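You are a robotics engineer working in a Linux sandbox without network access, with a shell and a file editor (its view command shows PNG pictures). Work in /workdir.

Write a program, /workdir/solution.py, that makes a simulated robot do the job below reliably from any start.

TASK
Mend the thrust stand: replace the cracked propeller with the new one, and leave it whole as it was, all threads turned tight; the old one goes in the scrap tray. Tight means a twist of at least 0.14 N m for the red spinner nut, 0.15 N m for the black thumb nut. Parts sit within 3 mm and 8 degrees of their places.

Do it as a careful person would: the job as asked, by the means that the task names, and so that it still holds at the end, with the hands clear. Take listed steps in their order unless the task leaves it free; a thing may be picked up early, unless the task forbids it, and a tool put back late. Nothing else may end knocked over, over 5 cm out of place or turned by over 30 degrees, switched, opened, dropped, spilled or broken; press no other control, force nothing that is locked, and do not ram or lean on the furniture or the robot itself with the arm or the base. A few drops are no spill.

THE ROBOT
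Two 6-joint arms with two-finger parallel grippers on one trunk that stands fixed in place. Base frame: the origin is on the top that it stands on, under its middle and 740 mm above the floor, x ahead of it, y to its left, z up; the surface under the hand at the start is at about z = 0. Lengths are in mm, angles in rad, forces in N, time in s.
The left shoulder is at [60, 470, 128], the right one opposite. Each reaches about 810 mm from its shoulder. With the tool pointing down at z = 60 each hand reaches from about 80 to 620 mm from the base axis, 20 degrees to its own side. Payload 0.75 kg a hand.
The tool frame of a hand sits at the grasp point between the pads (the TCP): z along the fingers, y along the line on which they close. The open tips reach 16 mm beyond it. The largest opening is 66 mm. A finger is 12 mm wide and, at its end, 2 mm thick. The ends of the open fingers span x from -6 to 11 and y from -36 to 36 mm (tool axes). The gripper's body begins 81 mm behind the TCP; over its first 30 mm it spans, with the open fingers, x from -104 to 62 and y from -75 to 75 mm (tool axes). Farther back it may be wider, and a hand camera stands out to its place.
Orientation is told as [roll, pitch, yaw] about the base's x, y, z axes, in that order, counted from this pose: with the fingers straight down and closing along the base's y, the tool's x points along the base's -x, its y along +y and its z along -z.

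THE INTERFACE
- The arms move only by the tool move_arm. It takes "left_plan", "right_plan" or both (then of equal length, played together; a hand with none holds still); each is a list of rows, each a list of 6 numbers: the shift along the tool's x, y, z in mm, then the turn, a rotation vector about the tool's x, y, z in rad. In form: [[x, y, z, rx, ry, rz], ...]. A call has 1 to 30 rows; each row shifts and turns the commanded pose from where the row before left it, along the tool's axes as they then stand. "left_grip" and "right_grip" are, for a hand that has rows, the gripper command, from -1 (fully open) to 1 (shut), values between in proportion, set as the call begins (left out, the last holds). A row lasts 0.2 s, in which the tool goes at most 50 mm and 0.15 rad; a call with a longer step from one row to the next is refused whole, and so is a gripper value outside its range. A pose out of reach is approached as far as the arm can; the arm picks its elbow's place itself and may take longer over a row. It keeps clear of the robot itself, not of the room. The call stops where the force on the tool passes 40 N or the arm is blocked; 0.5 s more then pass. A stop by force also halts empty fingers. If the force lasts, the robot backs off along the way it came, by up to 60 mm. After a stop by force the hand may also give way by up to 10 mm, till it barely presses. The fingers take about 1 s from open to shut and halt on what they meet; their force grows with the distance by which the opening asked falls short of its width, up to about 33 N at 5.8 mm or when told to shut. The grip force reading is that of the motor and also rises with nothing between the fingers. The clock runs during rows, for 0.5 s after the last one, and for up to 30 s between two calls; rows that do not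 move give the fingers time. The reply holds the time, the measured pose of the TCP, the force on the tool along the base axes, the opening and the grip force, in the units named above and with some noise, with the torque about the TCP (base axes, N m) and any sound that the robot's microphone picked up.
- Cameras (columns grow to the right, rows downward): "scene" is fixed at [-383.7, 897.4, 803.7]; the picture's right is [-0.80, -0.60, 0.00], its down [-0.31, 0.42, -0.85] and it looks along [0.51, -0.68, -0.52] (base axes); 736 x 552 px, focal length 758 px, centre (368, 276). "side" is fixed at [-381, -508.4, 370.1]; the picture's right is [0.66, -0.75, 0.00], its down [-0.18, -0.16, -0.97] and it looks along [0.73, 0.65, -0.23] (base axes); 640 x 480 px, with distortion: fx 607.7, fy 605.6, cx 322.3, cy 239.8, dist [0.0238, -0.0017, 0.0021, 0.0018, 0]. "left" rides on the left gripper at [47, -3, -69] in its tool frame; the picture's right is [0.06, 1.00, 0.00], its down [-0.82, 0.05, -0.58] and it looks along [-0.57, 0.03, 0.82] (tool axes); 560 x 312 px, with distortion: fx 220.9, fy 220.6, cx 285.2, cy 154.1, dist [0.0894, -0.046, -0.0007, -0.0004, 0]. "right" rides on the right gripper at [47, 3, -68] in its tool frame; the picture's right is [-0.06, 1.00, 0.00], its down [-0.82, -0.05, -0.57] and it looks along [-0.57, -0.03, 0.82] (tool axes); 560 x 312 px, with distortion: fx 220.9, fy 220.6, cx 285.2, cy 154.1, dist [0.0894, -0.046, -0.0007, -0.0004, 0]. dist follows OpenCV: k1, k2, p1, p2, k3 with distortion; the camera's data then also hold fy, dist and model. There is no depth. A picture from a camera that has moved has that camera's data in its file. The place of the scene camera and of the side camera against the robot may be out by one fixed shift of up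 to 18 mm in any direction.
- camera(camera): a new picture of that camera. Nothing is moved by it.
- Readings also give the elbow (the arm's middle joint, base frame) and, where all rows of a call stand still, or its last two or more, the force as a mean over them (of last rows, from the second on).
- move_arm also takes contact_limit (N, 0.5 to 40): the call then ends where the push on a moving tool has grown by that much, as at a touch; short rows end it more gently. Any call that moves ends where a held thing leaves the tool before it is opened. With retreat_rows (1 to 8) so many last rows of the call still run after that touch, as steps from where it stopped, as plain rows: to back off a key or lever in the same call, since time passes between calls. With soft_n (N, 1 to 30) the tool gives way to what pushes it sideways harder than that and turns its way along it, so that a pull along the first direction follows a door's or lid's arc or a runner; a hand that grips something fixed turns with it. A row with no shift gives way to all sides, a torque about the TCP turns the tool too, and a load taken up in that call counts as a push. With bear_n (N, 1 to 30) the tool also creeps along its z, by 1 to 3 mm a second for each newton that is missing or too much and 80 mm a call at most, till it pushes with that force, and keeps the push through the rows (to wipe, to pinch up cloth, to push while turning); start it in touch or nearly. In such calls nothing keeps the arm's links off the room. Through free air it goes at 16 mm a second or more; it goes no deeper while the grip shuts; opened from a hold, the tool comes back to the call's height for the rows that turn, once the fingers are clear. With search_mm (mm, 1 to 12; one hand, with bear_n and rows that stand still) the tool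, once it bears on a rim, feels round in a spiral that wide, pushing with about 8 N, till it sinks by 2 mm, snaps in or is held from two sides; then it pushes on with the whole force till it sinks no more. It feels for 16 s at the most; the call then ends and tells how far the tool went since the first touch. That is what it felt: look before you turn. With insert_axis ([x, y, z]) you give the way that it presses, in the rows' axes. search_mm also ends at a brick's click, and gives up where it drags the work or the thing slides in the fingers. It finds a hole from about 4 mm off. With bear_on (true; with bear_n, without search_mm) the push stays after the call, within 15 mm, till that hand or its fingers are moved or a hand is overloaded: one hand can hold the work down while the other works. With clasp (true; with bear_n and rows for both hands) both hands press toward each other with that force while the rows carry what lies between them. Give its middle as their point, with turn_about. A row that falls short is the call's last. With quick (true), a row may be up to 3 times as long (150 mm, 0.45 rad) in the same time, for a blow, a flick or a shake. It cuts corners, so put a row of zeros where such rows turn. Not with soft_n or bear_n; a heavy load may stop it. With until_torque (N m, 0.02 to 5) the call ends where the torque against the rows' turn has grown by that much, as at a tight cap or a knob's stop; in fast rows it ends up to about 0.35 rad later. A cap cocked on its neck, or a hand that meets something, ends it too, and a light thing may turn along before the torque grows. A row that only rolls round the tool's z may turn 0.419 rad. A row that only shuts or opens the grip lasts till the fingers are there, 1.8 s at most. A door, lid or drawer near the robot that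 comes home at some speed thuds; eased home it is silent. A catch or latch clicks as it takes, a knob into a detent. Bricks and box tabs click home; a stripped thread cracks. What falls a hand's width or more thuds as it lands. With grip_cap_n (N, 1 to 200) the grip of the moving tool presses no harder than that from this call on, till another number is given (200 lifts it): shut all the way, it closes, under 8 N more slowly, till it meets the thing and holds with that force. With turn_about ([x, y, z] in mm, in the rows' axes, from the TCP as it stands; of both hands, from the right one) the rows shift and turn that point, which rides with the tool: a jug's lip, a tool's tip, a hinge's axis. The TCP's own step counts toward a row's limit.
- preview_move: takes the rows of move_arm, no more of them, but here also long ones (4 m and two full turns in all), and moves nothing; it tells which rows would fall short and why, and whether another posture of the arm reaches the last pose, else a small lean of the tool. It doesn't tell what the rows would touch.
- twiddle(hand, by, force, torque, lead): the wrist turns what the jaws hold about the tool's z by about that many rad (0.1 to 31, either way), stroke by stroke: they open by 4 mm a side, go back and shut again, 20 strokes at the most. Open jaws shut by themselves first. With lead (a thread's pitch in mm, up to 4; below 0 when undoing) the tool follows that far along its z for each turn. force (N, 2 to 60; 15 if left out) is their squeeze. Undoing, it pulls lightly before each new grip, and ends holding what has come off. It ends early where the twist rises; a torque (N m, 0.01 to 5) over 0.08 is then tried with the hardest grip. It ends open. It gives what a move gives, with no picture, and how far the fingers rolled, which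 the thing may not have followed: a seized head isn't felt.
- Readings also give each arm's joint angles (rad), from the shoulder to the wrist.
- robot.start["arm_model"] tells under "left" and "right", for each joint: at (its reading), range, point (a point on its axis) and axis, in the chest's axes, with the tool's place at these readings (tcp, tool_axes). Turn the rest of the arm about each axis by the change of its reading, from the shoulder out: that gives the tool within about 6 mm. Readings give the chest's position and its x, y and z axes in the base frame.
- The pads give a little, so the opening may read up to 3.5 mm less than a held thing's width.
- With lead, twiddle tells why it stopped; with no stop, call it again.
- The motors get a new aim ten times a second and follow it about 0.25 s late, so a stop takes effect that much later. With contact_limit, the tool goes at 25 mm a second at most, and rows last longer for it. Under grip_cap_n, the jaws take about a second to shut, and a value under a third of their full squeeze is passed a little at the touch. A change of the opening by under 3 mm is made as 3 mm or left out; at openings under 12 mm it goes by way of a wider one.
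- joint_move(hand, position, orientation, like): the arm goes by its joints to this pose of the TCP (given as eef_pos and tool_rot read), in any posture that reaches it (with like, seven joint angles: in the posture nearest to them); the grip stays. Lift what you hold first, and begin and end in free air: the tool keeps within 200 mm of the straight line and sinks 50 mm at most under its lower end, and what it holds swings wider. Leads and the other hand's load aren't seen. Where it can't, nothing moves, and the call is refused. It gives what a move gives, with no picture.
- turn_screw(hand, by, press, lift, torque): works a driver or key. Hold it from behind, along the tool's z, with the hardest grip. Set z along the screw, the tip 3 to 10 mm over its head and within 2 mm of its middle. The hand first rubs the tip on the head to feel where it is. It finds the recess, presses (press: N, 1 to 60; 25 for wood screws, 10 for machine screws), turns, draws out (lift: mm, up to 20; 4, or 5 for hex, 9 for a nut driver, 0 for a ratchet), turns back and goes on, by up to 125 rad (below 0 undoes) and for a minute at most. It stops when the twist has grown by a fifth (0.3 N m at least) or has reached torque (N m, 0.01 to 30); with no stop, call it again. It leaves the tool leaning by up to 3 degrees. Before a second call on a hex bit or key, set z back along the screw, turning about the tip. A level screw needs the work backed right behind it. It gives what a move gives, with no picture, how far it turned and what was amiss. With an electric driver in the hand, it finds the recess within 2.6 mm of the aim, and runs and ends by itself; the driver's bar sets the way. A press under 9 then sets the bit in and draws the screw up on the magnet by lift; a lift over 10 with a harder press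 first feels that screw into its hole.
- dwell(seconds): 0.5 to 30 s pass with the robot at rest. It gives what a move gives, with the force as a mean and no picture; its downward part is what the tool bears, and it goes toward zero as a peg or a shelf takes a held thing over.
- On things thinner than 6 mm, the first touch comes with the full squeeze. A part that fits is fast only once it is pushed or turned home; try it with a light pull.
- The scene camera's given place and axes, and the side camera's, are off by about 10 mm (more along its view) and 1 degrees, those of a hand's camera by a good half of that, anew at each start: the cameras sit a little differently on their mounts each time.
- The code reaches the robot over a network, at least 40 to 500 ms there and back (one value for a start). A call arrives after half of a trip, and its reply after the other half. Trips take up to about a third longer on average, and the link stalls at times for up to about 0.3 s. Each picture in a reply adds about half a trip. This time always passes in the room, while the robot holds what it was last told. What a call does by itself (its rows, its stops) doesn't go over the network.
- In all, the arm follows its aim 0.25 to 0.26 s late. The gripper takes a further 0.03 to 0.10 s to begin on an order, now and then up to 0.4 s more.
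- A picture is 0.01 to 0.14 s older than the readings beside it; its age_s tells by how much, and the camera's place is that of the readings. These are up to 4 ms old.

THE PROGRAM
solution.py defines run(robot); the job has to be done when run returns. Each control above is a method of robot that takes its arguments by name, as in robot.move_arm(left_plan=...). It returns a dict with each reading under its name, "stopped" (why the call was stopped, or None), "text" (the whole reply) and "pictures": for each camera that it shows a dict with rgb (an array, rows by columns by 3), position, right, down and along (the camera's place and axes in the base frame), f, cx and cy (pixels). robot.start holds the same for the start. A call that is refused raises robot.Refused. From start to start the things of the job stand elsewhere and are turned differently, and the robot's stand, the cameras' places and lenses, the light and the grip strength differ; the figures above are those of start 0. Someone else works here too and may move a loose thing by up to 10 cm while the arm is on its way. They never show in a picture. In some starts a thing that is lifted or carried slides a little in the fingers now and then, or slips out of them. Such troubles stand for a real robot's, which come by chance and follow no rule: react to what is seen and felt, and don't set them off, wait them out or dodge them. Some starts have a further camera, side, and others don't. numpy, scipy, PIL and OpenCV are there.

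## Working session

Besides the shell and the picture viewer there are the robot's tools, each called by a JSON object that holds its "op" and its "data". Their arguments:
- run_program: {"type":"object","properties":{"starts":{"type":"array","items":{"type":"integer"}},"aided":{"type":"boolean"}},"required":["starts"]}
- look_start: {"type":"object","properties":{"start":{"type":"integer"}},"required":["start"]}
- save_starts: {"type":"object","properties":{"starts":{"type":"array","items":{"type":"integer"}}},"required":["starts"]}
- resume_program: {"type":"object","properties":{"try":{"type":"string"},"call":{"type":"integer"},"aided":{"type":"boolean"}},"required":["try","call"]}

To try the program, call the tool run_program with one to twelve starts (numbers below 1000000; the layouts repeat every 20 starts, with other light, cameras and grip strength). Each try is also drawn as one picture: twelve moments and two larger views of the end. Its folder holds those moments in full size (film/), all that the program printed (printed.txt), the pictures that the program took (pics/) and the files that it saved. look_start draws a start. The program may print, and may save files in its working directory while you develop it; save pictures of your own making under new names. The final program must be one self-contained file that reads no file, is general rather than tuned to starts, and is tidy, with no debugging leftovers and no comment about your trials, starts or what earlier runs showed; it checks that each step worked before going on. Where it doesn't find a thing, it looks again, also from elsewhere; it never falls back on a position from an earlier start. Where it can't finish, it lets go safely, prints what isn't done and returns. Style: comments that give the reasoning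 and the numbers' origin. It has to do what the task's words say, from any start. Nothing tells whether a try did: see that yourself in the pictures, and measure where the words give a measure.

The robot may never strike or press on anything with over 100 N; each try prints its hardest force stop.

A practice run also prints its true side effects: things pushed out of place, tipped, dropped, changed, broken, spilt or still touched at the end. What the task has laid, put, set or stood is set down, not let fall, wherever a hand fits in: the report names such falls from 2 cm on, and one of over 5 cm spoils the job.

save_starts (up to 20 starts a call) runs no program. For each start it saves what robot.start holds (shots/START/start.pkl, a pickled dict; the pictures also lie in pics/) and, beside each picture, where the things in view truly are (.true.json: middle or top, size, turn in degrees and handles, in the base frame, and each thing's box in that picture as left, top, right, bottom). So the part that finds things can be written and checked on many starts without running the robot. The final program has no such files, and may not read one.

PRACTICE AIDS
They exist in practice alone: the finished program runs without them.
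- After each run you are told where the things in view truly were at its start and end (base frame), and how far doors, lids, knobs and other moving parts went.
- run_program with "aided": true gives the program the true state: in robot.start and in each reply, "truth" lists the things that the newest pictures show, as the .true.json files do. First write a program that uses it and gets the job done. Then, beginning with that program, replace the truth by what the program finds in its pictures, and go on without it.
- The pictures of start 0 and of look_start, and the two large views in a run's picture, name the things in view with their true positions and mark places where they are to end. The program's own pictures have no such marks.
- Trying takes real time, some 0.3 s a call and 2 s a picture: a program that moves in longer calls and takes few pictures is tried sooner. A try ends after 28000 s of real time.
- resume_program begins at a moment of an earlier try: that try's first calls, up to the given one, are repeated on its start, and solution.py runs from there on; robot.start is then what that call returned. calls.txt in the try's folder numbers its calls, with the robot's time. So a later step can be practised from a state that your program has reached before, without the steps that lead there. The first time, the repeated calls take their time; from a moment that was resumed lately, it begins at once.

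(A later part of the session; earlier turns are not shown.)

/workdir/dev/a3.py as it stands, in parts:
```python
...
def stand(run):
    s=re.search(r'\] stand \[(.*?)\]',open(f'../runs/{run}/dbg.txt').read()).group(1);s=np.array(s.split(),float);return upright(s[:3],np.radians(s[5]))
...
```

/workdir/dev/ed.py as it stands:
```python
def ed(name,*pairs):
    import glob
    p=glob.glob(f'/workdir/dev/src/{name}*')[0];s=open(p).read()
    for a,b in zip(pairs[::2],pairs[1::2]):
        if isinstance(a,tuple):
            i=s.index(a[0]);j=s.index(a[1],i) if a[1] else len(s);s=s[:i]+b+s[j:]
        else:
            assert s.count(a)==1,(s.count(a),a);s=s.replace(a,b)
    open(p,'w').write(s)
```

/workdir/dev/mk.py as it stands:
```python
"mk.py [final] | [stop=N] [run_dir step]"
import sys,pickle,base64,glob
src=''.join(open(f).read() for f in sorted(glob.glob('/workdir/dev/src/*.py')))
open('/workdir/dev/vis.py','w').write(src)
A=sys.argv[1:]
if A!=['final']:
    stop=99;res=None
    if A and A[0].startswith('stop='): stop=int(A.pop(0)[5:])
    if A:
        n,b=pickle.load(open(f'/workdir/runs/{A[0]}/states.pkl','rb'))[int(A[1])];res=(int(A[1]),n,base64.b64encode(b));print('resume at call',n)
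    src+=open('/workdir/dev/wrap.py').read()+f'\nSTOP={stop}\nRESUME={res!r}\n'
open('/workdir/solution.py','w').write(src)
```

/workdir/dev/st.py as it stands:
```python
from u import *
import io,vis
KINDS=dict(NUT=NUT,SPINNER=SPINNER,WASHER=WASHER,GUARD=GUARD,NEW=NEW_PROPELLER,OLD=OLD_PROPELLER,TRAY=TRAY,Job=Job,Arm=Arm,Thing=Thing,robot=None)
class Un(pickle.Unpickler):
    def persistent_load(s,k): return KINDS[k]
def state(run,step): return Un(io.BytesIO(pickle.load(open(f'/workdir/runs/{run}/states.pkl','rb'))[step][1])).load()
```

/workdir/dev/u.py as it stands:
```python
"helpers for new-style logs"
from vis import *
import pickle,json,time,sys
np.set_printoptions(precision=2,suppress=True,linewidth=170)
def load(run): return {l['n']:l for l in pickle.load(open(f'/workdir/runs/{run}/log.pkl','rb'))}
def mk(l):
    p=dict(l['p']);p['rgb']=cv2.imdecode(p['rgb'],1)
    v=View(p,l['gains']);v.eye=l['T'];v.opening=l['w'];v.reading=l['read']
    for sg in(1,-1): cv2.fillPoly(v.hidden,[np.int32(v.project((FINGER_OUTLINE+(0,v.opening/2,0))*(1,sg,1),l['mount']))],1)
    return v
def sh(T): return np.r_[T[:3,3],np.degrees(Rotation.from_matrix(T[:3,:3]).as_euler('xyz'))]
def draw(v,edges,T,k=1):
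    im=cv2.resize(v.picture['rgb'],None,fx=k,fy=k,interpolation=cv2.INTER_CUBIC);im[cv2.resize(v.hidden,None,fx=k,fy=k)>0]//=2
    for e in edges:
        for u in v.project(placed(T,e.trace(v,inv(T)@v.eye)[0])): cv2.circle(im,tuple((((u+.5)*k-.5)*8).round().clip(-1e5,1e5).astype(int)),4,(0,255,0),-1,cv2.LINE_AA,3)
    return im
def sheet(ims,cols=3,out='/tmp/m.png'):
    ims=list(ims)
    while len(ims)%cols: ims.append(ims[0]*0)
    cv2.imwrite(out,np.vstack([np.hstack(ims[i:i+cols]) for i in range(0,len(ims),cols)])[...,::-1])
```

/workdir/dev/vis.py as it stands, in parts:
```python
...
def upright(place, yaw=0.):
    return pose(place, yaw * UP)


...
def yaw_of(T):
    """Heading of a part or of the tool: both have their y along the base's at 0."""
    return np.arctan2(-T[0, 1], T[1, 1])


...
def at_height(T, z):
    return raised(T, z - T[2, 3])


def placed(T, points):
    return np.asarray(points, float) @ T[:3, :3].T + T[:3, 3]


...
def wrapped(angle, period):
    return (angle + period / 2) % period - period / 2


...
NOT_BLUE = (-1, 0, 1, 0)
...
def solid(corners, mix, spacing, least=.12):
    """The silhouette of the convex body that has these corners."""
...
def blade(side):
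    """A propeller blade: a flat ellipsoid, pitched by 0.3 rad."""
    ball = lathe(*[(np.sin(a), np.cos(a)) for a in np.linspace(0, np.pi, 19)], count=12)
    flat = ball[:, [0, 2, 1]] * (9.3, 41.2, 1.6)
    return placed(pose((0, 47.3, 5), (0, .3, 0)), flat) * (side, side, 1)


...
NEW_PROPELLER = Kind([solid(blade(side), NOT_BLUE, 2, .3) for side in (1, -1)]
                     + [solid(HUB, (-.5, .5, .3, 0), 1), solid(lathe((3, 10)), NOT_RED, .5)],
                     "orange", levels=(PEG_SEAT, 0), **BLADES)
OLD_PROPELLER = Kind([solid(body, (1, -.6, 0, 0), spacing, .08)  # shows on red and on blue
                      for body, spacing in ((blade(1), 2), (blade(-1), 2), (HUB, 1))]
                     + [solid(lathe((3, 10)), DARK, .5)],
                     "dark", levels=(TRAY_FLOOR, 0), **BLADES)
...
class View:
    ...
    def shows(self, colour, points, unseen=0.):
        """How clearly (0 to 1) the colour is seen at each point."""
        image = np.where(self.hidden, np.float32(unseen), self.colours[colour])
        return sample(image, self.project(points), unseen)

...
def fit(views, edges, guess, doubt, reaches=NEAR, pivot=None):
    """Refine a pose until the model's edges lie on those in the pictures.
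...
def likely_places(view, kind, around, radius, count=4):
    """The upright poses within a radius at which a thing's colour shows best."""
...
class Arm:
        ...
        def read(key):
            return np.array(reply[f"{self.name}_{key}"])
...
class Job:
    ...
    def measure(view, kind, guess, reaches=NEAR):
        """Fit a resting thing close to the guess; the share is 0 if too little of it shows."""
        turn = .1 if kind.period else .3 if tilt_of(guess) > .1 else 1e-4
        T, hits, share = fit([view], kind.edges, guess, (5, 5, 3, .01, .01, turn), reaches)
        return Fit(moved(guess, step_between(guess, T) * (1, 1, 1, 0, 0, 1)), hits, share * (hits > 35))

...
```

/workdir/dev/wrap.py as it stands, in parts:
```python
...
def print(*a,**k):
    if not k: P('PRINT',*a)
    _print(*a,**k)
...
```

View /tmp/m.png

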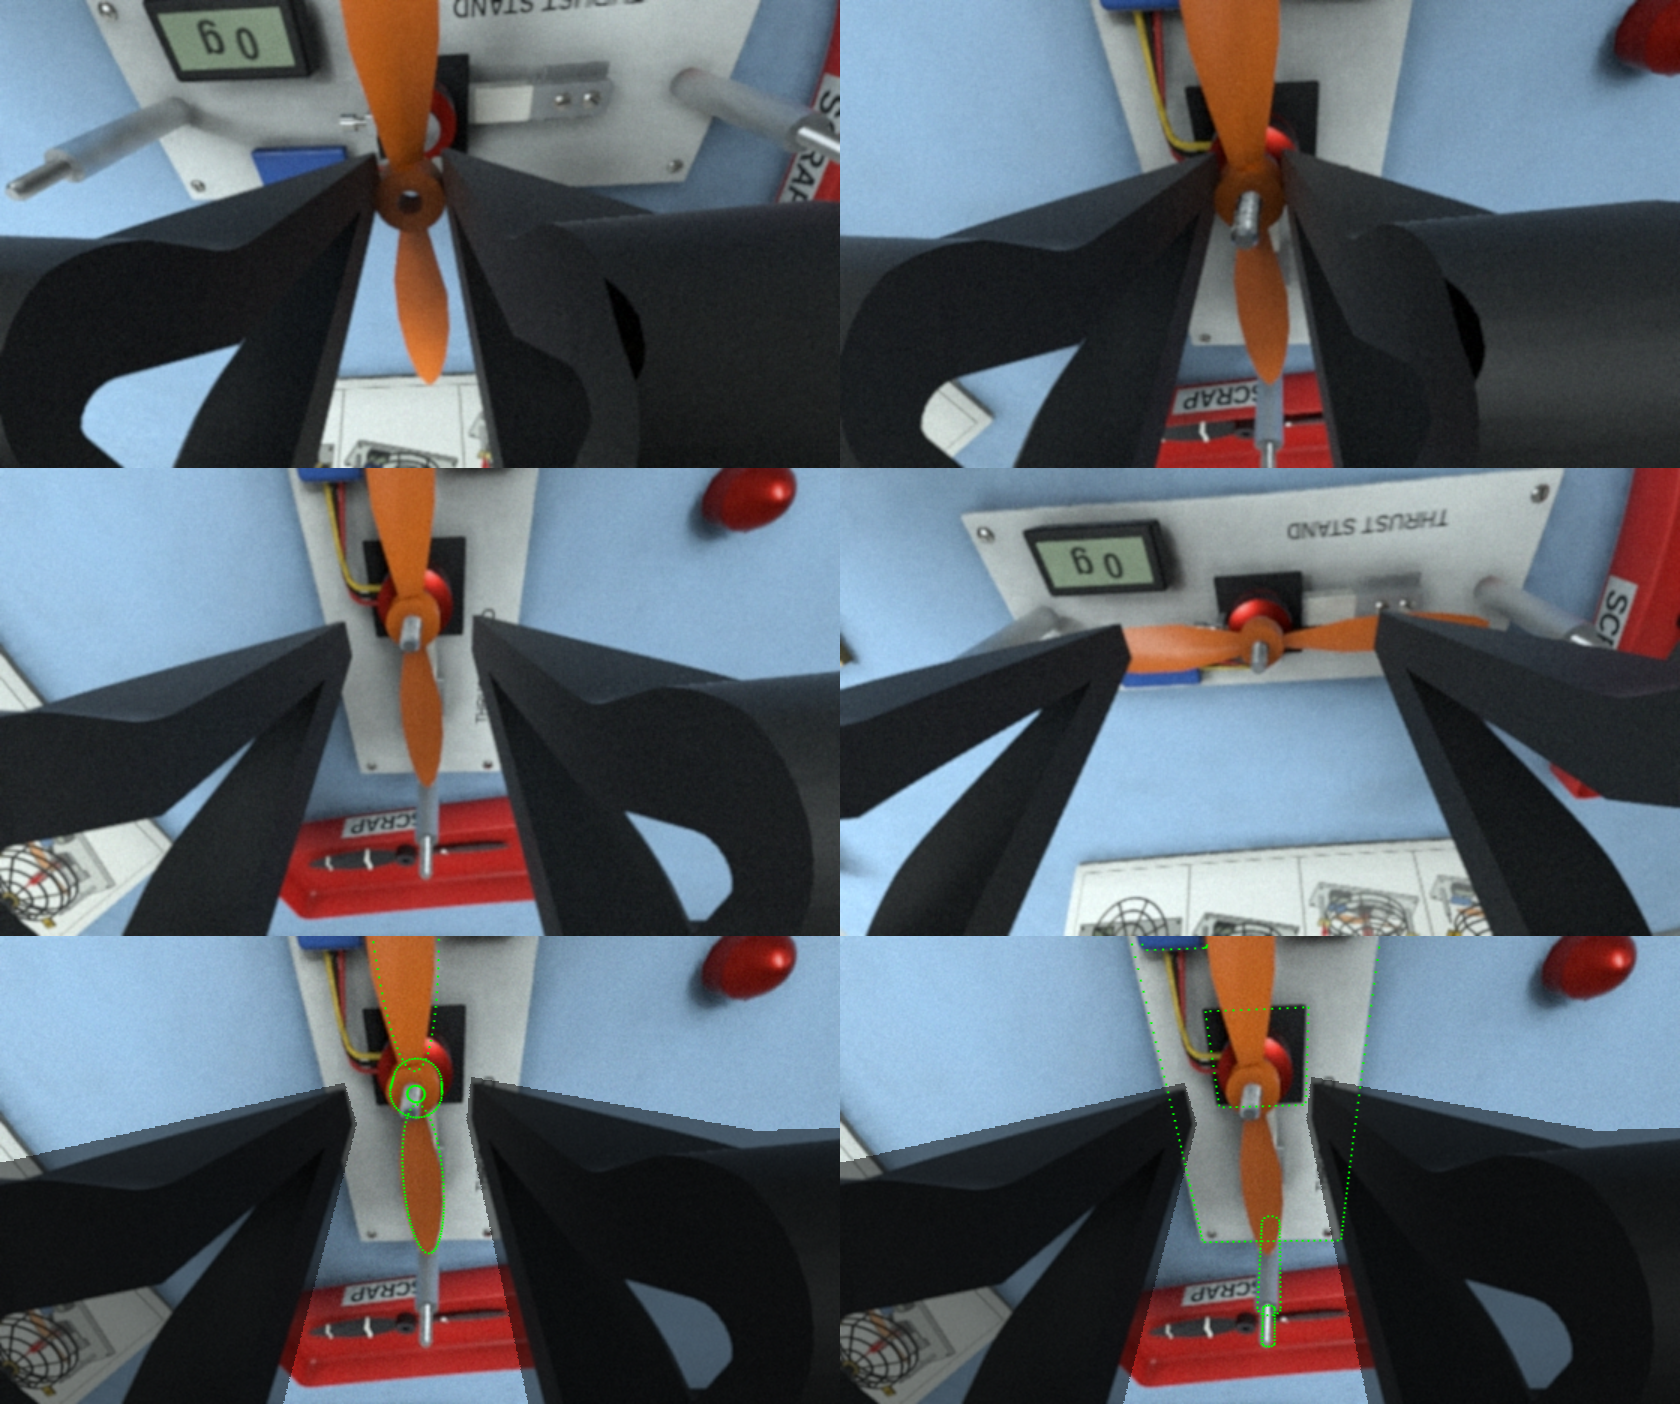

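```bash
cd /workdir/dev; export OMP_NUM_THREADS=1 OPENBLAS_NUM_THREADS=1; cat > t2.py <<'E'
from st import *
import glob,re,os
def test(v,J,kind,doubt):
    f=max((fit([v],kind.edges,J.stand@upright((0,0,50),yaw),doubt) for yaw in np.arange(-1.5,1.6,.15)),key=lambda f:f.hits)
    c=v.shows(kind.colour,placed(f.pose,kind.inside),.5).mean()-v.shows(kind.colour,placed(f.pose,kind.outside),.5).mean()
    ci=v.shows(kind.colour,placed(f.pose,kind.inside),.5).mean()
    r=inv(J.stand)@f.pose
    return f'{f.hits:4.0f} {np.degrees(wrapped(yaw_of(r),np.pi)):5.1f} d{norm(r[:2,3]):3.1f} c{c:5.2f} {ci:4.2f}'
for d in sorted(glob.glob('../runs/04[37]_*')+glob.glob('../runs/03[79]_*'))[int(sys.argv[1])::2]:
    run=os.path.basename(d);t=open(d+'/dbg.txt').read()
    ns=[int(m) for m in re.findall(r'\[(\d+) \d+\] +(?:onshaft|PRINT new propeller: it is not on the shaft)',t)]
    if len(ns)<2: continue
    L=load(run);J=state(run,5)
    o,n=mk(L[ns[0]]),mk(L[ns[-1]])
    D=(2,2,1,.01,.01,.1)
    print(run[-3:],'old',test(o,J,OLD_PROPELLER,D),'| new',test(n,J,NEW_PROPELLER,D),'| neg',test(n,J,OLD_PROPELLER,D),'|',test(o,J,NEW_PROPELLER,D),flush=True)
E
(timeout 560 python t2.py 0 > /tmp/o0 &  timeout 560 python t2.py 1 > /tmp/o1; wait); cat /tmp/o0 /tmp/o1
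```

```text
140 old   77   0.0 d0.5 c 0.08 0.33 | new  106   1.7 d0.2 c 0.58 0.83 | neg   21  86.8 d2.1 c 0.08 0.21 |   13  67.4 d0.3 c-0.15 0.04
142 old   71  -0.1 d0.4 c 0.21 0.46 | new  100  -0.2 d1.1 c 0.58 0.83 | neg   21 -79.8 d1.7 c 0.06 0.12 |    8  43.9 d1.3 c-0.08 0.29
144 old   64  -0.0 d0.3 c 0.07 0.38 | new   80  -0.4 d0.2 c 0.58 0.83 | neg   15  50.1 d2.2 c-0.10 0.34 |   10  44.1 d1.4 c-0.04 0.33
146 old   86  -0.1 d0.7 c-0.08 0.29 | new  106   0.3 d0.9 c 0.58 0.83 | neg   17  86.7 d2.1 c-0.06 0.04 |   11 -85.2 d1.4 c 0.00 0.00
148 old   78   0.3 d0.6 c 0.20 0.46 | new   82   0.1 d1.6 c 0.58 0.83 | neg   14  88.8 d0.7 c-0.04 0.09 |   10  50.3 d1.5 c-0.15 0.17
150 old   81  -0.1 d0.4 c 0.21 0.48 | new  117  -0.4 d0.3 c 0.67 0.92 | neg   17  37.2 d1.1 c-0.03 0.31 |   11  83.3 d1.4 c 0.00 0.00
152 old   87   4.7 d0.3 c 0.10 0.35 | new  108   0.3 d1.2 c 0.58 0.83 | neg   20  35.6 d1.7 c-0.06 0.32 |   17  83.8 d0.0 c-0.06 0.00
154 old   54  -0.3 d0.4 c 0.19 0.52 | new  111  -0.1 d1.1 c 0.58 0.83 | neg   18  88.3 d2.4 c-0.06 0.00 |    9  43.3 d1.6 c-0.04 0.33
156 old   75   0.1 d0.1 c 0.00 0.25 | new  107  -0.1 d1.2 c 0.58 0.83 | neg   17  49.0 d2.2 c-0.19 0.25 |   10  51.1 d1.0 c-0.10 0.33
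158 old   85  -0.1 d0.1 c 0.02 0.36 | new  100   0.2 d0.5 c 0.50 0.75 | neg   26  43.9 d1.9 c 0.02 0.40 |   11  41.9 d0.3 c 0.04 0.42
160 old   78  -0.7 d0.3 c 0.12 0.37 | new  108   0.3 d1.5 c 0.58 0.83 | neg   19 -33.2 d2.1 c-0.13 0.25 |   11  44.2 d1.6 c-0.21 0.17
162 old   63  -0.1 d0.2 c 0.06 0.31 | new   70  -0.0 d0.4 c 0.58 0.83 | neg   13  69.9 d2.9 c 0.10 0.29 |   10  43.6 d1.4 c-0.08 0.29
164 old   72  -0.0 d0.2 c 0.09 0.34 | new   97  -0.3 d0.2 c 0.58 0.83 | neg   19  19.4 d2.2 c-0.14 0.17 |   11  44.3 d1.4 c-0.08 0.29
166 old   83  -0.1 d0.3 c 0.29 0.55 | new  114   0.8 d1.3 c 0.58 0.83 | neg   26  39.0 d2.0 c-0.12 0.25 |   10  89.8 d1.4 c 0.00 0.00
168 old   64   0.0 d0.4 c 0.05 0.30 | new   64  -0.0 d1.1 c 0.58 0.83 | neg   18  32.9 d2.6 c 0.00 0.38 |   10  44.1 d1.8 c-0.19 0.25
170 old   72  -0.1 d0.6 c 0.27 0.53 | new   99   0.1 d0.8 c 0.58 0.83 | neg   21  36.0 d1.2 c-0.04 0.33 |    8  44.1 d1.4 c-0.00 0.37
172 old   82  -0.1 d1.1 c 0.16 0.44 | new   87   0.2 d0.5 c 0.58 0.83 | neg   19  82.8 d1.9 c-0.04 0.09 |   11  43.7 d1.3 c-0.10 0.21
180 old   65  -0.0 d0.6 c 0.00 0.25 | new   62  -0.2 d0.1 c 0.58 0.83 | neg   17  85.6 d2.4 c-0.09 0.00 |    6  35.1 d1.5 c-0.09 0.28
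174 old   83  -0.2 d0.2 c 0.25 0.50 | new  106  -0.1 d1.2 c 0.58 0.83 | neg   24  25.0 d2.4 c-0.16 0.09 |    9  51.0 d1.3 c-0.15 0.17
176 old   73  -0.1 d0.6 c 0.05 0.37 | new   97  -0.1 d1.1 c 0.67 0.92 | neg   13 -25.7 d2.2 c-0.07 0.18 |   12  84.5 d1.2 c 0.00 0.00
178 old   77  -0.1 d0.2 c 0.28 0.55 | new   52   0.2 d0.5 c 0.50 0.75 | neg   19  52.6 d2.1 c-0.10 0.33 |    9  43.5 d1.5 c-0.08 0.29
181 old   74  -0.2 d0.5 c 0.22 0.47 | new   99   0.3 d0.9 c 0.58 0.83 | neg   20  86.8 d2.3 c-0.05 0.02 |    9  44.6 d1.8 c-0.08 0.31
184 old   84   1.2 d0.2 c 0.23 0.48 | new   89   0.3 d0.8 c 0.58 0.83 | neg   16  49.1 d2.2 c-0.07 0.31 |    9  51.7 d1.4 c-0.17 0.21
186 old   75  -0.1 d0.2 c 0.09 0.35 | new   78   0.3 d1.0 c 0.58 0.83 | neg   17  87.0 d2.5 c-0.08 0.04 |   12 -85.6 d1.4 c 0.00 0.00
141 old   85   0.9 d0.6 c 0.22 0.60 | new  105   0.1 d0.7 c 0.58 0.83 | neg   19  19.2 d1.8 c-0.17 0.08 |    9  43.7 d1.4 c 0.04 0.42
143 old   78  -0.5 d0.6 c 0.21 0.46 | new  105  -0.0 d0.7 c 0.58 0.83 | neg   23  19.4 d2.3 c-0.09 0.16 |   10  43.6 d1.4 c-0.08 0.17
145 old   77  -0.1 d0.1 c 0.16 0.41 | new   98   0.1 d1.1 c 0.58 0.83 | neg   16 -34.6 d1.7 c-0.09 0.28 |    8  44.0 d1.5 c-0.06 0.38
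147 old   78  -0.2 d0.3 c 0.11 0.46 | new  110   0.1 d0.5 c 0.58 0.83 | neg   24  35.3 d2.5 c-0.09 0.29 |   12  78.9 d1.5 c-0.12 0.00
149 old   80   0.0 d0.2 c 0.30 0.56 | new  112   0.2 d0.6 c 0.58 0.83 | neg   21 -25.1 d2.3 c-0.07 0.18 |   12 -68.0 d1.8 c 0.00 0.00
151 old   63  -0.1 d0.3 c 0.20 0.45 | new  103   0.3 d0.9 c 0.58 0.83 | neg   23  86.7 d2.2 c 0.00 0.13 |    8  43.5 d1.2 c-0.04 0.33
153 old   54  -0.1 d0.7 c 0.11 0.36 | new  110  -0.0 d0.4 c 0.65 0.90 | neg   15  33.6 d2.2 c-0.05 0.32 |   10  83.6 d2.0 c 0.00 0.00
155 old   68  -0.1 d0.5 c 0.19 0.44 | new  106   0.1 d1.4 c 0.58 0.83 | neg   17  50.4 d2.5 c-0.19 0.25 |   11  86.8 d1.3 c 0.00 0.00
157 old   84   0.5 d0.7 c 0.27 0.52 | new  108  -0.0 d0.9 c 0.58 0.83 | neg   16  43.2 d1.3 c-0.15 0.29 |   11  44.0 d1.1 c-0.05 0.32
159 old   72  -0.1 d0.6 c-0.03 0.26 | new   99   0.2 d1.7 c 0.58 0.83 | neg   19  50.5 d2.2 c-0.19 0.25 |    8  51.2 d1.5 c-0.06 0.38
161 old   71  -0.1 d0.7 c 0.15 0.40 | new  112   0.3 d0.8 c 0.67 0.92 | neg   14   9.4 d2.3 c-0.10 0.08 |    9  43.9 d1.6 c-0.08 0.29
163 old   88  -0.2 d0.3 c-0.06 0.28 | new   92   0.0 d0.3 c 0.58 0.83 | neg   18 -27.8 d2.7 c-0.08 0.29 |   11  -0.7 d1.5 c 0.00 0.25
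165 old   75  -0.2 d0.1 c 0.09 0.34 | new   97  -0.1 d0.4 c 0.58 0.83 | neg   17  51.3 d1.9 c-0.10 0.33 |    9  68.1 d1.6 c-0.15 0.04
167 old   79  -0.2 d0.3 c 0.15 0.45 | new  101   0.4 d0.5 c 0.58 0.83 | neg   20   8.8 d2.7 c-0.08 0.17 |   11 -85.9 d1.4 c 0.00 0.00
171 old   90  -0.1 d0.4 c-0.10 0.25 | new  108   0.1 d0.3 c 0.58 0.83 | neg   19  25.6 d1.6 c-0.18 0.20 |   12  85.1 d0.9 c-0.06 0.00
173 old   65   0.2 d0.4 c 0.03 0.28 | new  102  -0.1 d0.9 c 0.58 0.83 | neg   20  87.3 d1.5 c-0.04 0.09 |    8  51.9 d1.9 c-0.11 0.20
183 old   80  -0.1 d0.2 c-0.06 0.25 | new   92  -0.7 d1.4 c 0.58 0.83 | neg   24  24.1 d2.1 c 0.05 0.30 |    8  86.1 d1.4 c-0.06 0.00
175 old   86  -0.0 d0.7 c 0.12 0.37 | new   99   0.3 d1.3 c 0.58 0.83 | neg   24 -19.8 d1.7 c-0.12 0.19 |   18  86.6 d0.8 c 0.00 0.00
177 old   72  -0.0 d0.4 c 0.13 0.38 | new   93  -0.2 d1.0 c 0.58 0.83 | neg   21 -83.4 d1.6 c 0.02 0.08 |   10  44.3 d1.0 c-0.10 0.33
179 old   54   0.0 d0.4 c 0.06 0.31 | new   36   0.4 d1.3 c 0.58 0.83 | neg   11  87.2 d1.3 c 0.00 0.12 |    3  42.4 d0.2 c-0.08 0.29
182 old   74  -0.0 d0.0 c 0.11 0.36 | new  103   0.1 d1.4 c 0.58 0.83 | neg   20 -34.1 d2.3 c-0.07 0.30 |   10  44.0 d1.4 c-0.22 0.21
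185 old   69  -0.1 d0.5 c 0.10 0.35 | new   84   0.0 d0.5 c 0.58 0.83 | neg   17  52.1 d2.2 c-0.15 0.29 |    9  59.5 d1.6 c-0.17 0.08
187 old   79  -0.2 d0.3 c 0.10 0.36 | new   96  -0.0 d0.5 c 0.58 0.83 | neg   17  26.4 d2.0 c-0.17 0.21 |    8 -78.6 d1.5 c-0.11 0.08
```

```bash
cd /workdir/dev; export OMP_NUM_THREADS=1 OPENBLAS_NUM_THREADS=1; cat > t3.py <<'E'
from st import *
import glob,re,os
E0=list(NEW_PROPELLER.edges)
def test(v,J,edges,doubt=(2,2,1,.01,.01,.1)):
    f=max((fit([v],edges,J.stand@upright((0,0,50),yaw),doubt) for yaw in np.arange(-1.5,1.6,.15)),key=lambda f:f.hits)
    return f'{f.hits:4.0f}'
for d in sorted(glob.glob('../runs/047_*')+glob.glob('../runs/043_*'))[int(sys.argv[1])::2]:
    run=os.path.basename(d);t=open(d+'/dbg.txt').read()
    ns=[int(m) for m in re.findall(r'\[(\d+) \d+\] +(?:onshaft|PRINT new propeller: it is not on the shaft)',t)]
    fs=[int(m) for m in re.findall(r'\[(\d+) \d+\] found new propeller',t)]
    if len(ns)<2: continue
    L=load(run);J=state(run,5)
    o,n,f=mk(L[ns[0]]),mk(L[ns[-1]]),mk(L[fs[0]])
    J0=state(run,0);s=run[-3:]
    for least in (.3,.2,.15):
        E=[e._replace(least=least) for e in E0[:2]]+E0[2:]
        NEW_PROPELLER.edges=E
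        g=[p for lv in (18,0) for p in likely_places(f,NEW_PROPELLER,at_height(J0.new.pose,lv),140)]
        F=[Job.measure(f,NEW_PROPELLER,x) for x in g]
        good=[x.share for x in F if norm((x.pose-J0.new.pose)[:3,3])<3];bad=[x.share for x in F if norm((x.pose-J0.new.pose)[:3,3])>=3]
        s+=f' | {least} pos {test(n,J,E)} neg {test(o,J,E)} find {max(good+[0]):.2f} {max(bad+[0]):.2f}'
    print(s,flush=True)
E
(timeout 560 python t3.py 0 > /tmp/o0 &  timeout 560 python t3.py 1 > /tmp/o1; wait); cat /tmp/o0 /tmp/o1
```

```text
164 | 0.3 pos   97 neg   11 find 0.66 0.35 | 0.2 pos  100 neg   17 find 0.67 0.36 | 0.15 pos  101 neg   19 find 0.67 0.36
166 | 0.3 pos  114 neg   10 find 0.61 0.33 | 0.2 pos  117 neg   12 find 0.62 0.37 | 0.15 pos  117 neg   13 find 0.62 0.37
168 | 0.3 pos   64 neg   10 find 0.58 0.29 | 0.2 pos  101 neg   10 find 0.62 0.34 | 0.15 pos  101 neg   10 find 0.62 0.35
170 | 0.3 pos   99 neg    8 find 0.64 0.35 | 0.2 pos  101 neg    8 find 0.65 0.36 | 0.15 pos  101 neg   14 find 0.65 0.36
172 | 0.3 pos   87 neg   11 find 0.54 0.31 | 0.2 pos  102 neg   11 find 0.60 0.34 | 0.15 pos  103 neg   13 find 0.60 0.36
180 | 0.3 pos   62 neg    6 find 0.57 0.30 | 0.2 pos  101 neg    6 find 0.61 0.32 | 0.15 pos  102 neg    6 find 0.61 0.33
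174 | 0.3 pos  106 neg    9 find 0.65 0.35 | 0.2 pos  107 neg   11 find 0.66 0.37 | 0.15 pos  108 neg   12 find 0.66 0.37
176 | 0.3 pos   97 neg   12 find 0.61 0.33 | 0.2 pos  110 neg   12 find 0.64 0.36 | 0.15 pos  111 neg   12 find 0.64 0.36
178 | 0.3 pos   52 neg    9 find 0.51 0.27 | 0.2 pos   81 neg   11 find 0.60 0.34 | 0.15 pos   82 neg   15 find 0.60 0.34
181 | 0.3 pos   99 neg    9 find 0.63 0.34 | 0.2 pos  103 neg    9 find 0.64 0.37 | 0.15 pos  104 neg   13 find 0.64 0.37
184 | 0.3 pos   89 neg    9 find 0.60 0.33 | 0.2 pos   96 neg   12 find 0.61 0.37 | 0.15 pos   98 neg   20 find 0.61 0.37
186 | 0.3 pos   78 neg   12 find 0.49 0.26 | 0.2 pos   99 neg   13 find 0.58 0.35 | 0.15 pos  100 neg   16 find 0.58 0.36
165 | 0.3 pos   97 neg    9 find 0.64 0.24 | 0.2 pos   98 neg   13 find 0.65 0.28 | 0.15 pos   99 neg   19 find 0.65 0.28
167 | 0.3 pos  101 neg   11 find 0.66 0.21 | 0.2 pos  105 neg   13 find 0.67 0.36 | 0.15 pos  105 neg   14 find 0.67 0.36
171 | 0.3 pos  108 neg   12 find 0.68 0.37 | 0.2 pos  109 neg   13 find 0.69 0.39 | 0.15 pos  110 neg   18 find 0.69 0.39
173 | 0.3 pos  102 neg    8 find 0.62 0.31 | 0.2 pos  105 neg   10 find 0.63 0.33 | 0.15 pos  105 neg   13 find 0.63 0.33
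183 | 0.3 pos   92 neg    8 find 0.54 0.22 | 0.2 pos  101 neg   11 find 0.56 0.31 | 0.15 pos  102 neg   19 find 0.57 0.31
175 | 0.3 pos   99 neg   18 find 0.59 0.32 | 0.2 pos  103 neg   19 find 0.61 0.35 | 0.15 pos  103 neg   27 find 0.62 0.35
177 | 0.3 pos   93 neg   10 find 0.56 0.30 | 0.2 pos   98 neg   10 find 0.63 0.35 | 0.15 pos  100 neg   12 find 0.63 0.36
179 | 0.3 pos   36 neg    3 find 0.52 0.29 | 0.2 pos   89 neg    6 find 0.59 0.35 | 0.15 pos   91 neg    7 find 0.60 0.36
182 | 0.3 pos  103 neg   10 find 0.66 0.24 | 0.2 pos  107 neg   10 find 0.67 0.32 | 0.15 pos  108 neg   19 find 0.67 0.33
185 | 0.3 pos   84 neg    9 find 0.65 0.36 | 0.2 pos   98 neg   11 find 0.67 0.38 | 0.15 pos   98 neg   12 find 0.67 0.38
187 | 0.3 pos   96 neg    8 find 0.61 0.33 | 0.2 pos   98 neg   11 find 0.62 0.35 | 0.15 pos   99 neg   12 find 0.61 0.35
```

```bash
cd /workdir/dev; export OMP_NUM_THREADS=1 OPENBLAS_NUM_THREADS=1; python - <<'E'
from ed import ed
ed('b_','solid(blade(side), NOT_BLUE, 2, .3)','solid(blade(side), NOT_BLUE, 2, .2)')
ed('e_','(.3, .3, .3, .01, .01, .1)) for yaw','(2, 2, 1, .01, .01, .1)) for yaw',
 'if found.hits < 20:  # a propeller gives 40 to 100, the bare shaft up to 10','if found.hits < 30:  # a propeller gives 50 to 120, the stand without it about 20')
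E
cat margins.py; python margins.py 047 | cut -c1-200 | head -60; python mk.py 047_start179 6
```

```text
import re,glob,sys,numpy as np
from collections import defaultdict
R=defaultdict(list)
for f in sorted(sum([glob.glob(f'/workdir/runs/{a}*/dbg.txt') for a in sys.argv[1:]],[])):
    run=f.split('/')[-2];L=open(f).read().split('\n');ms=[];mode=None;turns=[]
    for i,l in enumerate(L):
        def add(k,v): R[k].append((v,run))
        if '== ' in l: mode=l.split('== ')[1]
        if '== screw_on' in l: turns=[]
        if ' turn ' in l and mode.startswith('screw_on'): turns.append(float(l.split(' turn ')[1].split()[0]))
        if ('####' in l or 'PRINT The' in l) and turns: add('left '+mode.split()[-2],6-sum(turns)/2/np.pi);turns=[]
        if 'calib' in l: add('calib share',float(l.split()[-1]))
        if ' sight ' in l: add('sight share',float(re.findall(r'[0-9.]+\)?\)$',l)[0].strip(')')))
        if '   measure' in l: ms.append((float(l.split()[-1]),float(l.split()[-3])))
        elif 'confirm' in l:
            if 'True' in l:
                n=l.split('confirm ')[1].split(' True')[0].replace('left ','').replace('right ','');add('confirm share '+n,max(ms)[0]);add('confirm hits '+n,max(ms)[1])
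            else: add('confirm False',(l.split('confirm ')[1],mode,max(ms)))
            ms=[]
        elif ' found ' in l:
            n=l.split('found ')[1].split(' [')[0].replace('left ','').replace('right ','');g=[m for m in ms if m[1]>35];add('find share '+n,max(g)[0]);add('find hits '+n,max(g)[1]);ms=[]
        else: ms=[]
        if 'onshaft' in l: add('onshaft '+mode.split()[0],float(l.split()[-1]))
        m=re.search(r'closed (.*?) ([0-9.]+) ([0-9.]+) \[',l)
        if m: add('closed '+m.group(1).replace('left ','').replace('right ',''),float(m.group(2)));add('gripforce',float(m.group(3)))
        m=re.search(r'hold (.*?) \[(.*?)\] hits (\S+) share (\S+)',l)
        if m:
            n=m.group(1).replace('left ','').replace('right ','');v=[float(x) for x in m.group(2).split()]
            if mode.startswith('pick_up') and n in('thumb nut','washer','spinner nut'): add('askew deg',np.hypot(v[3],v[4]))
for k in sorted(R):
    if k=='confirm False':
        for v in R[k]: print('  ',v)
        continue
    v=sorted(R[k]);print('%-34s n %4d  min %7.2f %7.2f (%s)  med %7.2f  max %7.2f (%s)'%(k,len(v),v[0][0],v[1][0],v[0][1][-3:],v[len(v)//2][0],v[-1][0],v[-1][1][-3:]))
askew deg                          n   44  min    0.00    0.10 (177)  med    0.32  max    0.92 (175)
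calib share                        n   24  min    0.73    0.75 (187)  med    0.82  max    0.85 (185)
closed cracked propeller           n   12  min   16.60   16.70 (187)  med   16.80  max   16.80 (186)
closed guard                       n   23  min   25.00   25.00 (181)  med   25.20  max   25.40 (185)
closed new propeller               n   12  min   16.00   16.60 (174)  med   16.80  max   16.80 (186)
closed spinner nut                 n  172  min   22.90   22.90 (177)  med   23.70  max   25.00 (185)
closed thumb nut                   n  334  min   21.10   21.10 (176)  med   22.40  max   23.00 (186)
closed washer                      n   23  min   19.20   20.70 (187)  med   20.80  max   20.90 (184)
   (('new propeller False ', 'pick_up new propeller', (0.03, 7.0)), '047_start179')
   (('new propeller False ', 'pick_up new propeller', (0.0, 0.0)), '047_start179')
   (('new propeller False ', 'pick_up new propeller', (0.04, 9.0)), '047_start179')
   (('new propeller False ', 'pick_up new propeller', (0.0, 0.0)), '047_start179')
   (('new propeller False ', 'pick_up new propeller', (0.08, 18.0)), '047_start179')
   (('right thumb nut False ', 'pick_up right thumb nut', (0.0, 0.0)), '047_start181')
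   (('washer False ', 'pick_up washer', (0.0, 0.0)), '047_start187')
confirm hits cracked propeller     n   12  min  134.00  136.00 (187)  med  143.00  max  159.00 (176)
confirm hits guard                 n   34  min  290.00  324.00 (178)  med  415.00  max  496.00 (176)
confirm hits new propeller         n   24  min   91.00  100.00 (179)  med  132.00  max  156.00 (176)
confirm hits scrap tray            n   24  min   43.00   64.00 (187)  med  110.00  max  131.00 (185)
confirm hits spinner nut           n   34  min   54.00   59.00 (178)  med   84.00  max   90.00 (186)
confirm hits thumb nut             n   68  min   89.00   93.00 (179)  med  113.00  max  119.00 (176)
confirm hits washer                n   34  min   59.00   77.00 (179)  med   83.00  max   89.00 (181)
confirm share cracked propeller    n   12  min    0.59    0.60 (175)  med    0.63  max    0.67 (178)
confirm share guard                n   34  min    0.60    0.62 (178)  med    0.66  max    0.72 (174)
confirm share new propeller        n   24  min    0.38    0.44 (179)  med    0.55  max    0.65 (187)
confirm share scrap tray           n   24  min    0.64    0.66 (187)  med    0.80  max    0.90 (182)
confirm share spinner nut          n   34  min    0.49    0.54 (178)  med    0.76  max    0.81 (181)
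confirm share thumb nut            n   68  min    0.71    0.74 (179)  med    0.91  max    0.95 (176)
confirm share washer               n   34  min    0.63    0.82 (179)  med    0.88  max    0.94 (181)
find hits guard                    n   12  min  450.00  572.00 (174)  med  602.00  max  699.00 (174)
find hits new propeller            n   29  min   37.00   48.00 (179)  med  157.00  max  186.00 (187)
find hits scrap tray               n   12  min  194.00  206.00 (175)  med  253.00  max  274.00 (174)
find hits spinner nut              n   11  min   79.00   82.00 (175)  med   87.00  max   92.00 (176)
find hits thumb nut                n   24  min  119.00  119.00 (176)  med  122.00  max  122.00 (187)
find hits washer                   n   13  min   80.00   80.00 (182)  med   86.00  max   89.00 (178)
find share guard                   n   12  min    0.62    0.66 (176)  med    0.69  max    0.82 (174)
find share new propeller           n   29  min    0.38    0.41 (179)  med    0.59  max    0.69 (187)
find share scrap tray              n   12  min    0.67    0.75 (186)  med    0.89  max    0.96 (175)
find share spinner nut             n   11  min    0.76    0.78 (175)  med    0.83  max    0.88 (176)
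find share thumb nut               n   24  min    0.95    0.95 (176)  med    0.97  max    0.98 (187)
find share washer                  n   13  min    0.85    0.85 (182)  med    0.92  max    0.95 (178)
gripforce                          n  576  min   32.10   32.20 (179)  med   33.00  max   33.90 (184)
left spinner                       n   11  min   -0.06   -0.06 (174)  med   -0.02  max   -0.00 (182)
left thumb                         n   22  min   -0.33   -0.22 (186)  med   -0.14  max   -0.08 (177)
onshaft put_on                     n   11  min   -0.01   -0.00 (177)  med    0.00  max    0.01 (178)
onshaft take_off                   n   12  min   -0.00   -0.00 (181)  med   -0.00  max    0.02 (184)
sight share                        n   48  min    0.43    0.44 (184)  med    0.55  max    0.67 (178)
resume at call 357
```

{"op": "resume_program", "data": {"try": "047_start179", "call": 357}}

```text
start 179: the program ran to its end; ended at 1184 s after 375 calls; force stops 0; side effects: none; picture: runs/048_start179/film.png
truly, at the start (base frame, mm): new propeller middle [315.0, -275.0, 23.0], turned -86.0 degrees; propeller washer middle [315.0, 0.0, 65.0], turned -90.0 degrees; yellow wire guard middle [315.0, 0.0, 77.0], turned -90.0 degrees; red spinner nut middle [315.0, 0.0, 82.0], turned -90.0 degrees; black thumb nut middle [315.0, 112.0, 83.0], turned -90.0 degrees; black thumb nut middle [315.0, -112.0, 83.0], turned -90.0 degrees; cracked propeller middle [315.0, 0.0, 55.0], turned -90.0 degrees; scrap top [339.0, 234.0, 4.0], turned 10.0 degrees; scrap tray middle [339.0, 234.0, 14.0], turned 10.0 degrees; thrust stand leaflet middle [643.0, 20.0, 133.0], turned -87.0 degrees
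truly, at the end (base frame, mm): new propeller middle [315.0, 0.0, 55.0], turned -90.0 degrees; propeller washer middle [315.0, 0.0, 65.0], turned -87.0 degrees; yellow wire guard middle [314.0, 1.0, 77.0], turned -90.0 degrees; red spinner nut middle [315.0, 0.0, 82.0], turned -115.0 degrees; black thumb nut middle [315.0, 112.0, 83.0], turned -30.0 degrees; black thumb nut middle [315.0, -112.0, 83.0], turned -141.0 degrees; cracked propeller middle [339.0, 233.0, 9.0], turned 9.0 degrees; scrap top [339.0, 234.0, 4.0], turned 10.0 degrees; scrap tray middle [339.0, 234.0, 14.0], turned 10.0 degrees; bench power supply middle [400.0, -520.0, 45.0], turned -90.0 degrees
The propeller is replaced and all three nuts are tight.
end 732 1184.2 real 1379
```

```bash
cd /workdir/dev; cp -r src src_v9; python mk.py final; cd ..; python -m pyflakes solution.py 2>&1 | head; awk 'length>120' solution.py | wc -l; wc -l solution.py; grep -n -i -E "truth|open\(|pickle|debug|start [0-9]|trial|TODO" solution.py; tail -20 solution.py
```

```text
python3.13: No module named pyflakes
0
1394 solution.py
413:        def misses(trial):
414:            T = moved(guess, trial, pivot)
                    self.rest(self.active)
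                return
            except (Setback, GiveUp) as trouble:
                print(f"While withdrawing: {trouble}")
        print("Not done: take the hands clear")


def run(robot):
    job, steps = Job(robot), None
    try:
        job.look_round()
        steps = job.steps()
        while steps:
            job.move(*steps[0][1:])
            steps.pop(0)
        print("The propeller is replaced and all three nuts are tight.")
    except (Setback, GiveUp, robot.Refused) as trouble:
        print(f"Stopped: {trouble}")
        print("Not done:", "; ".join(step[0] for step in steps) if steps else "the whole job")
    job.withdraw()
```

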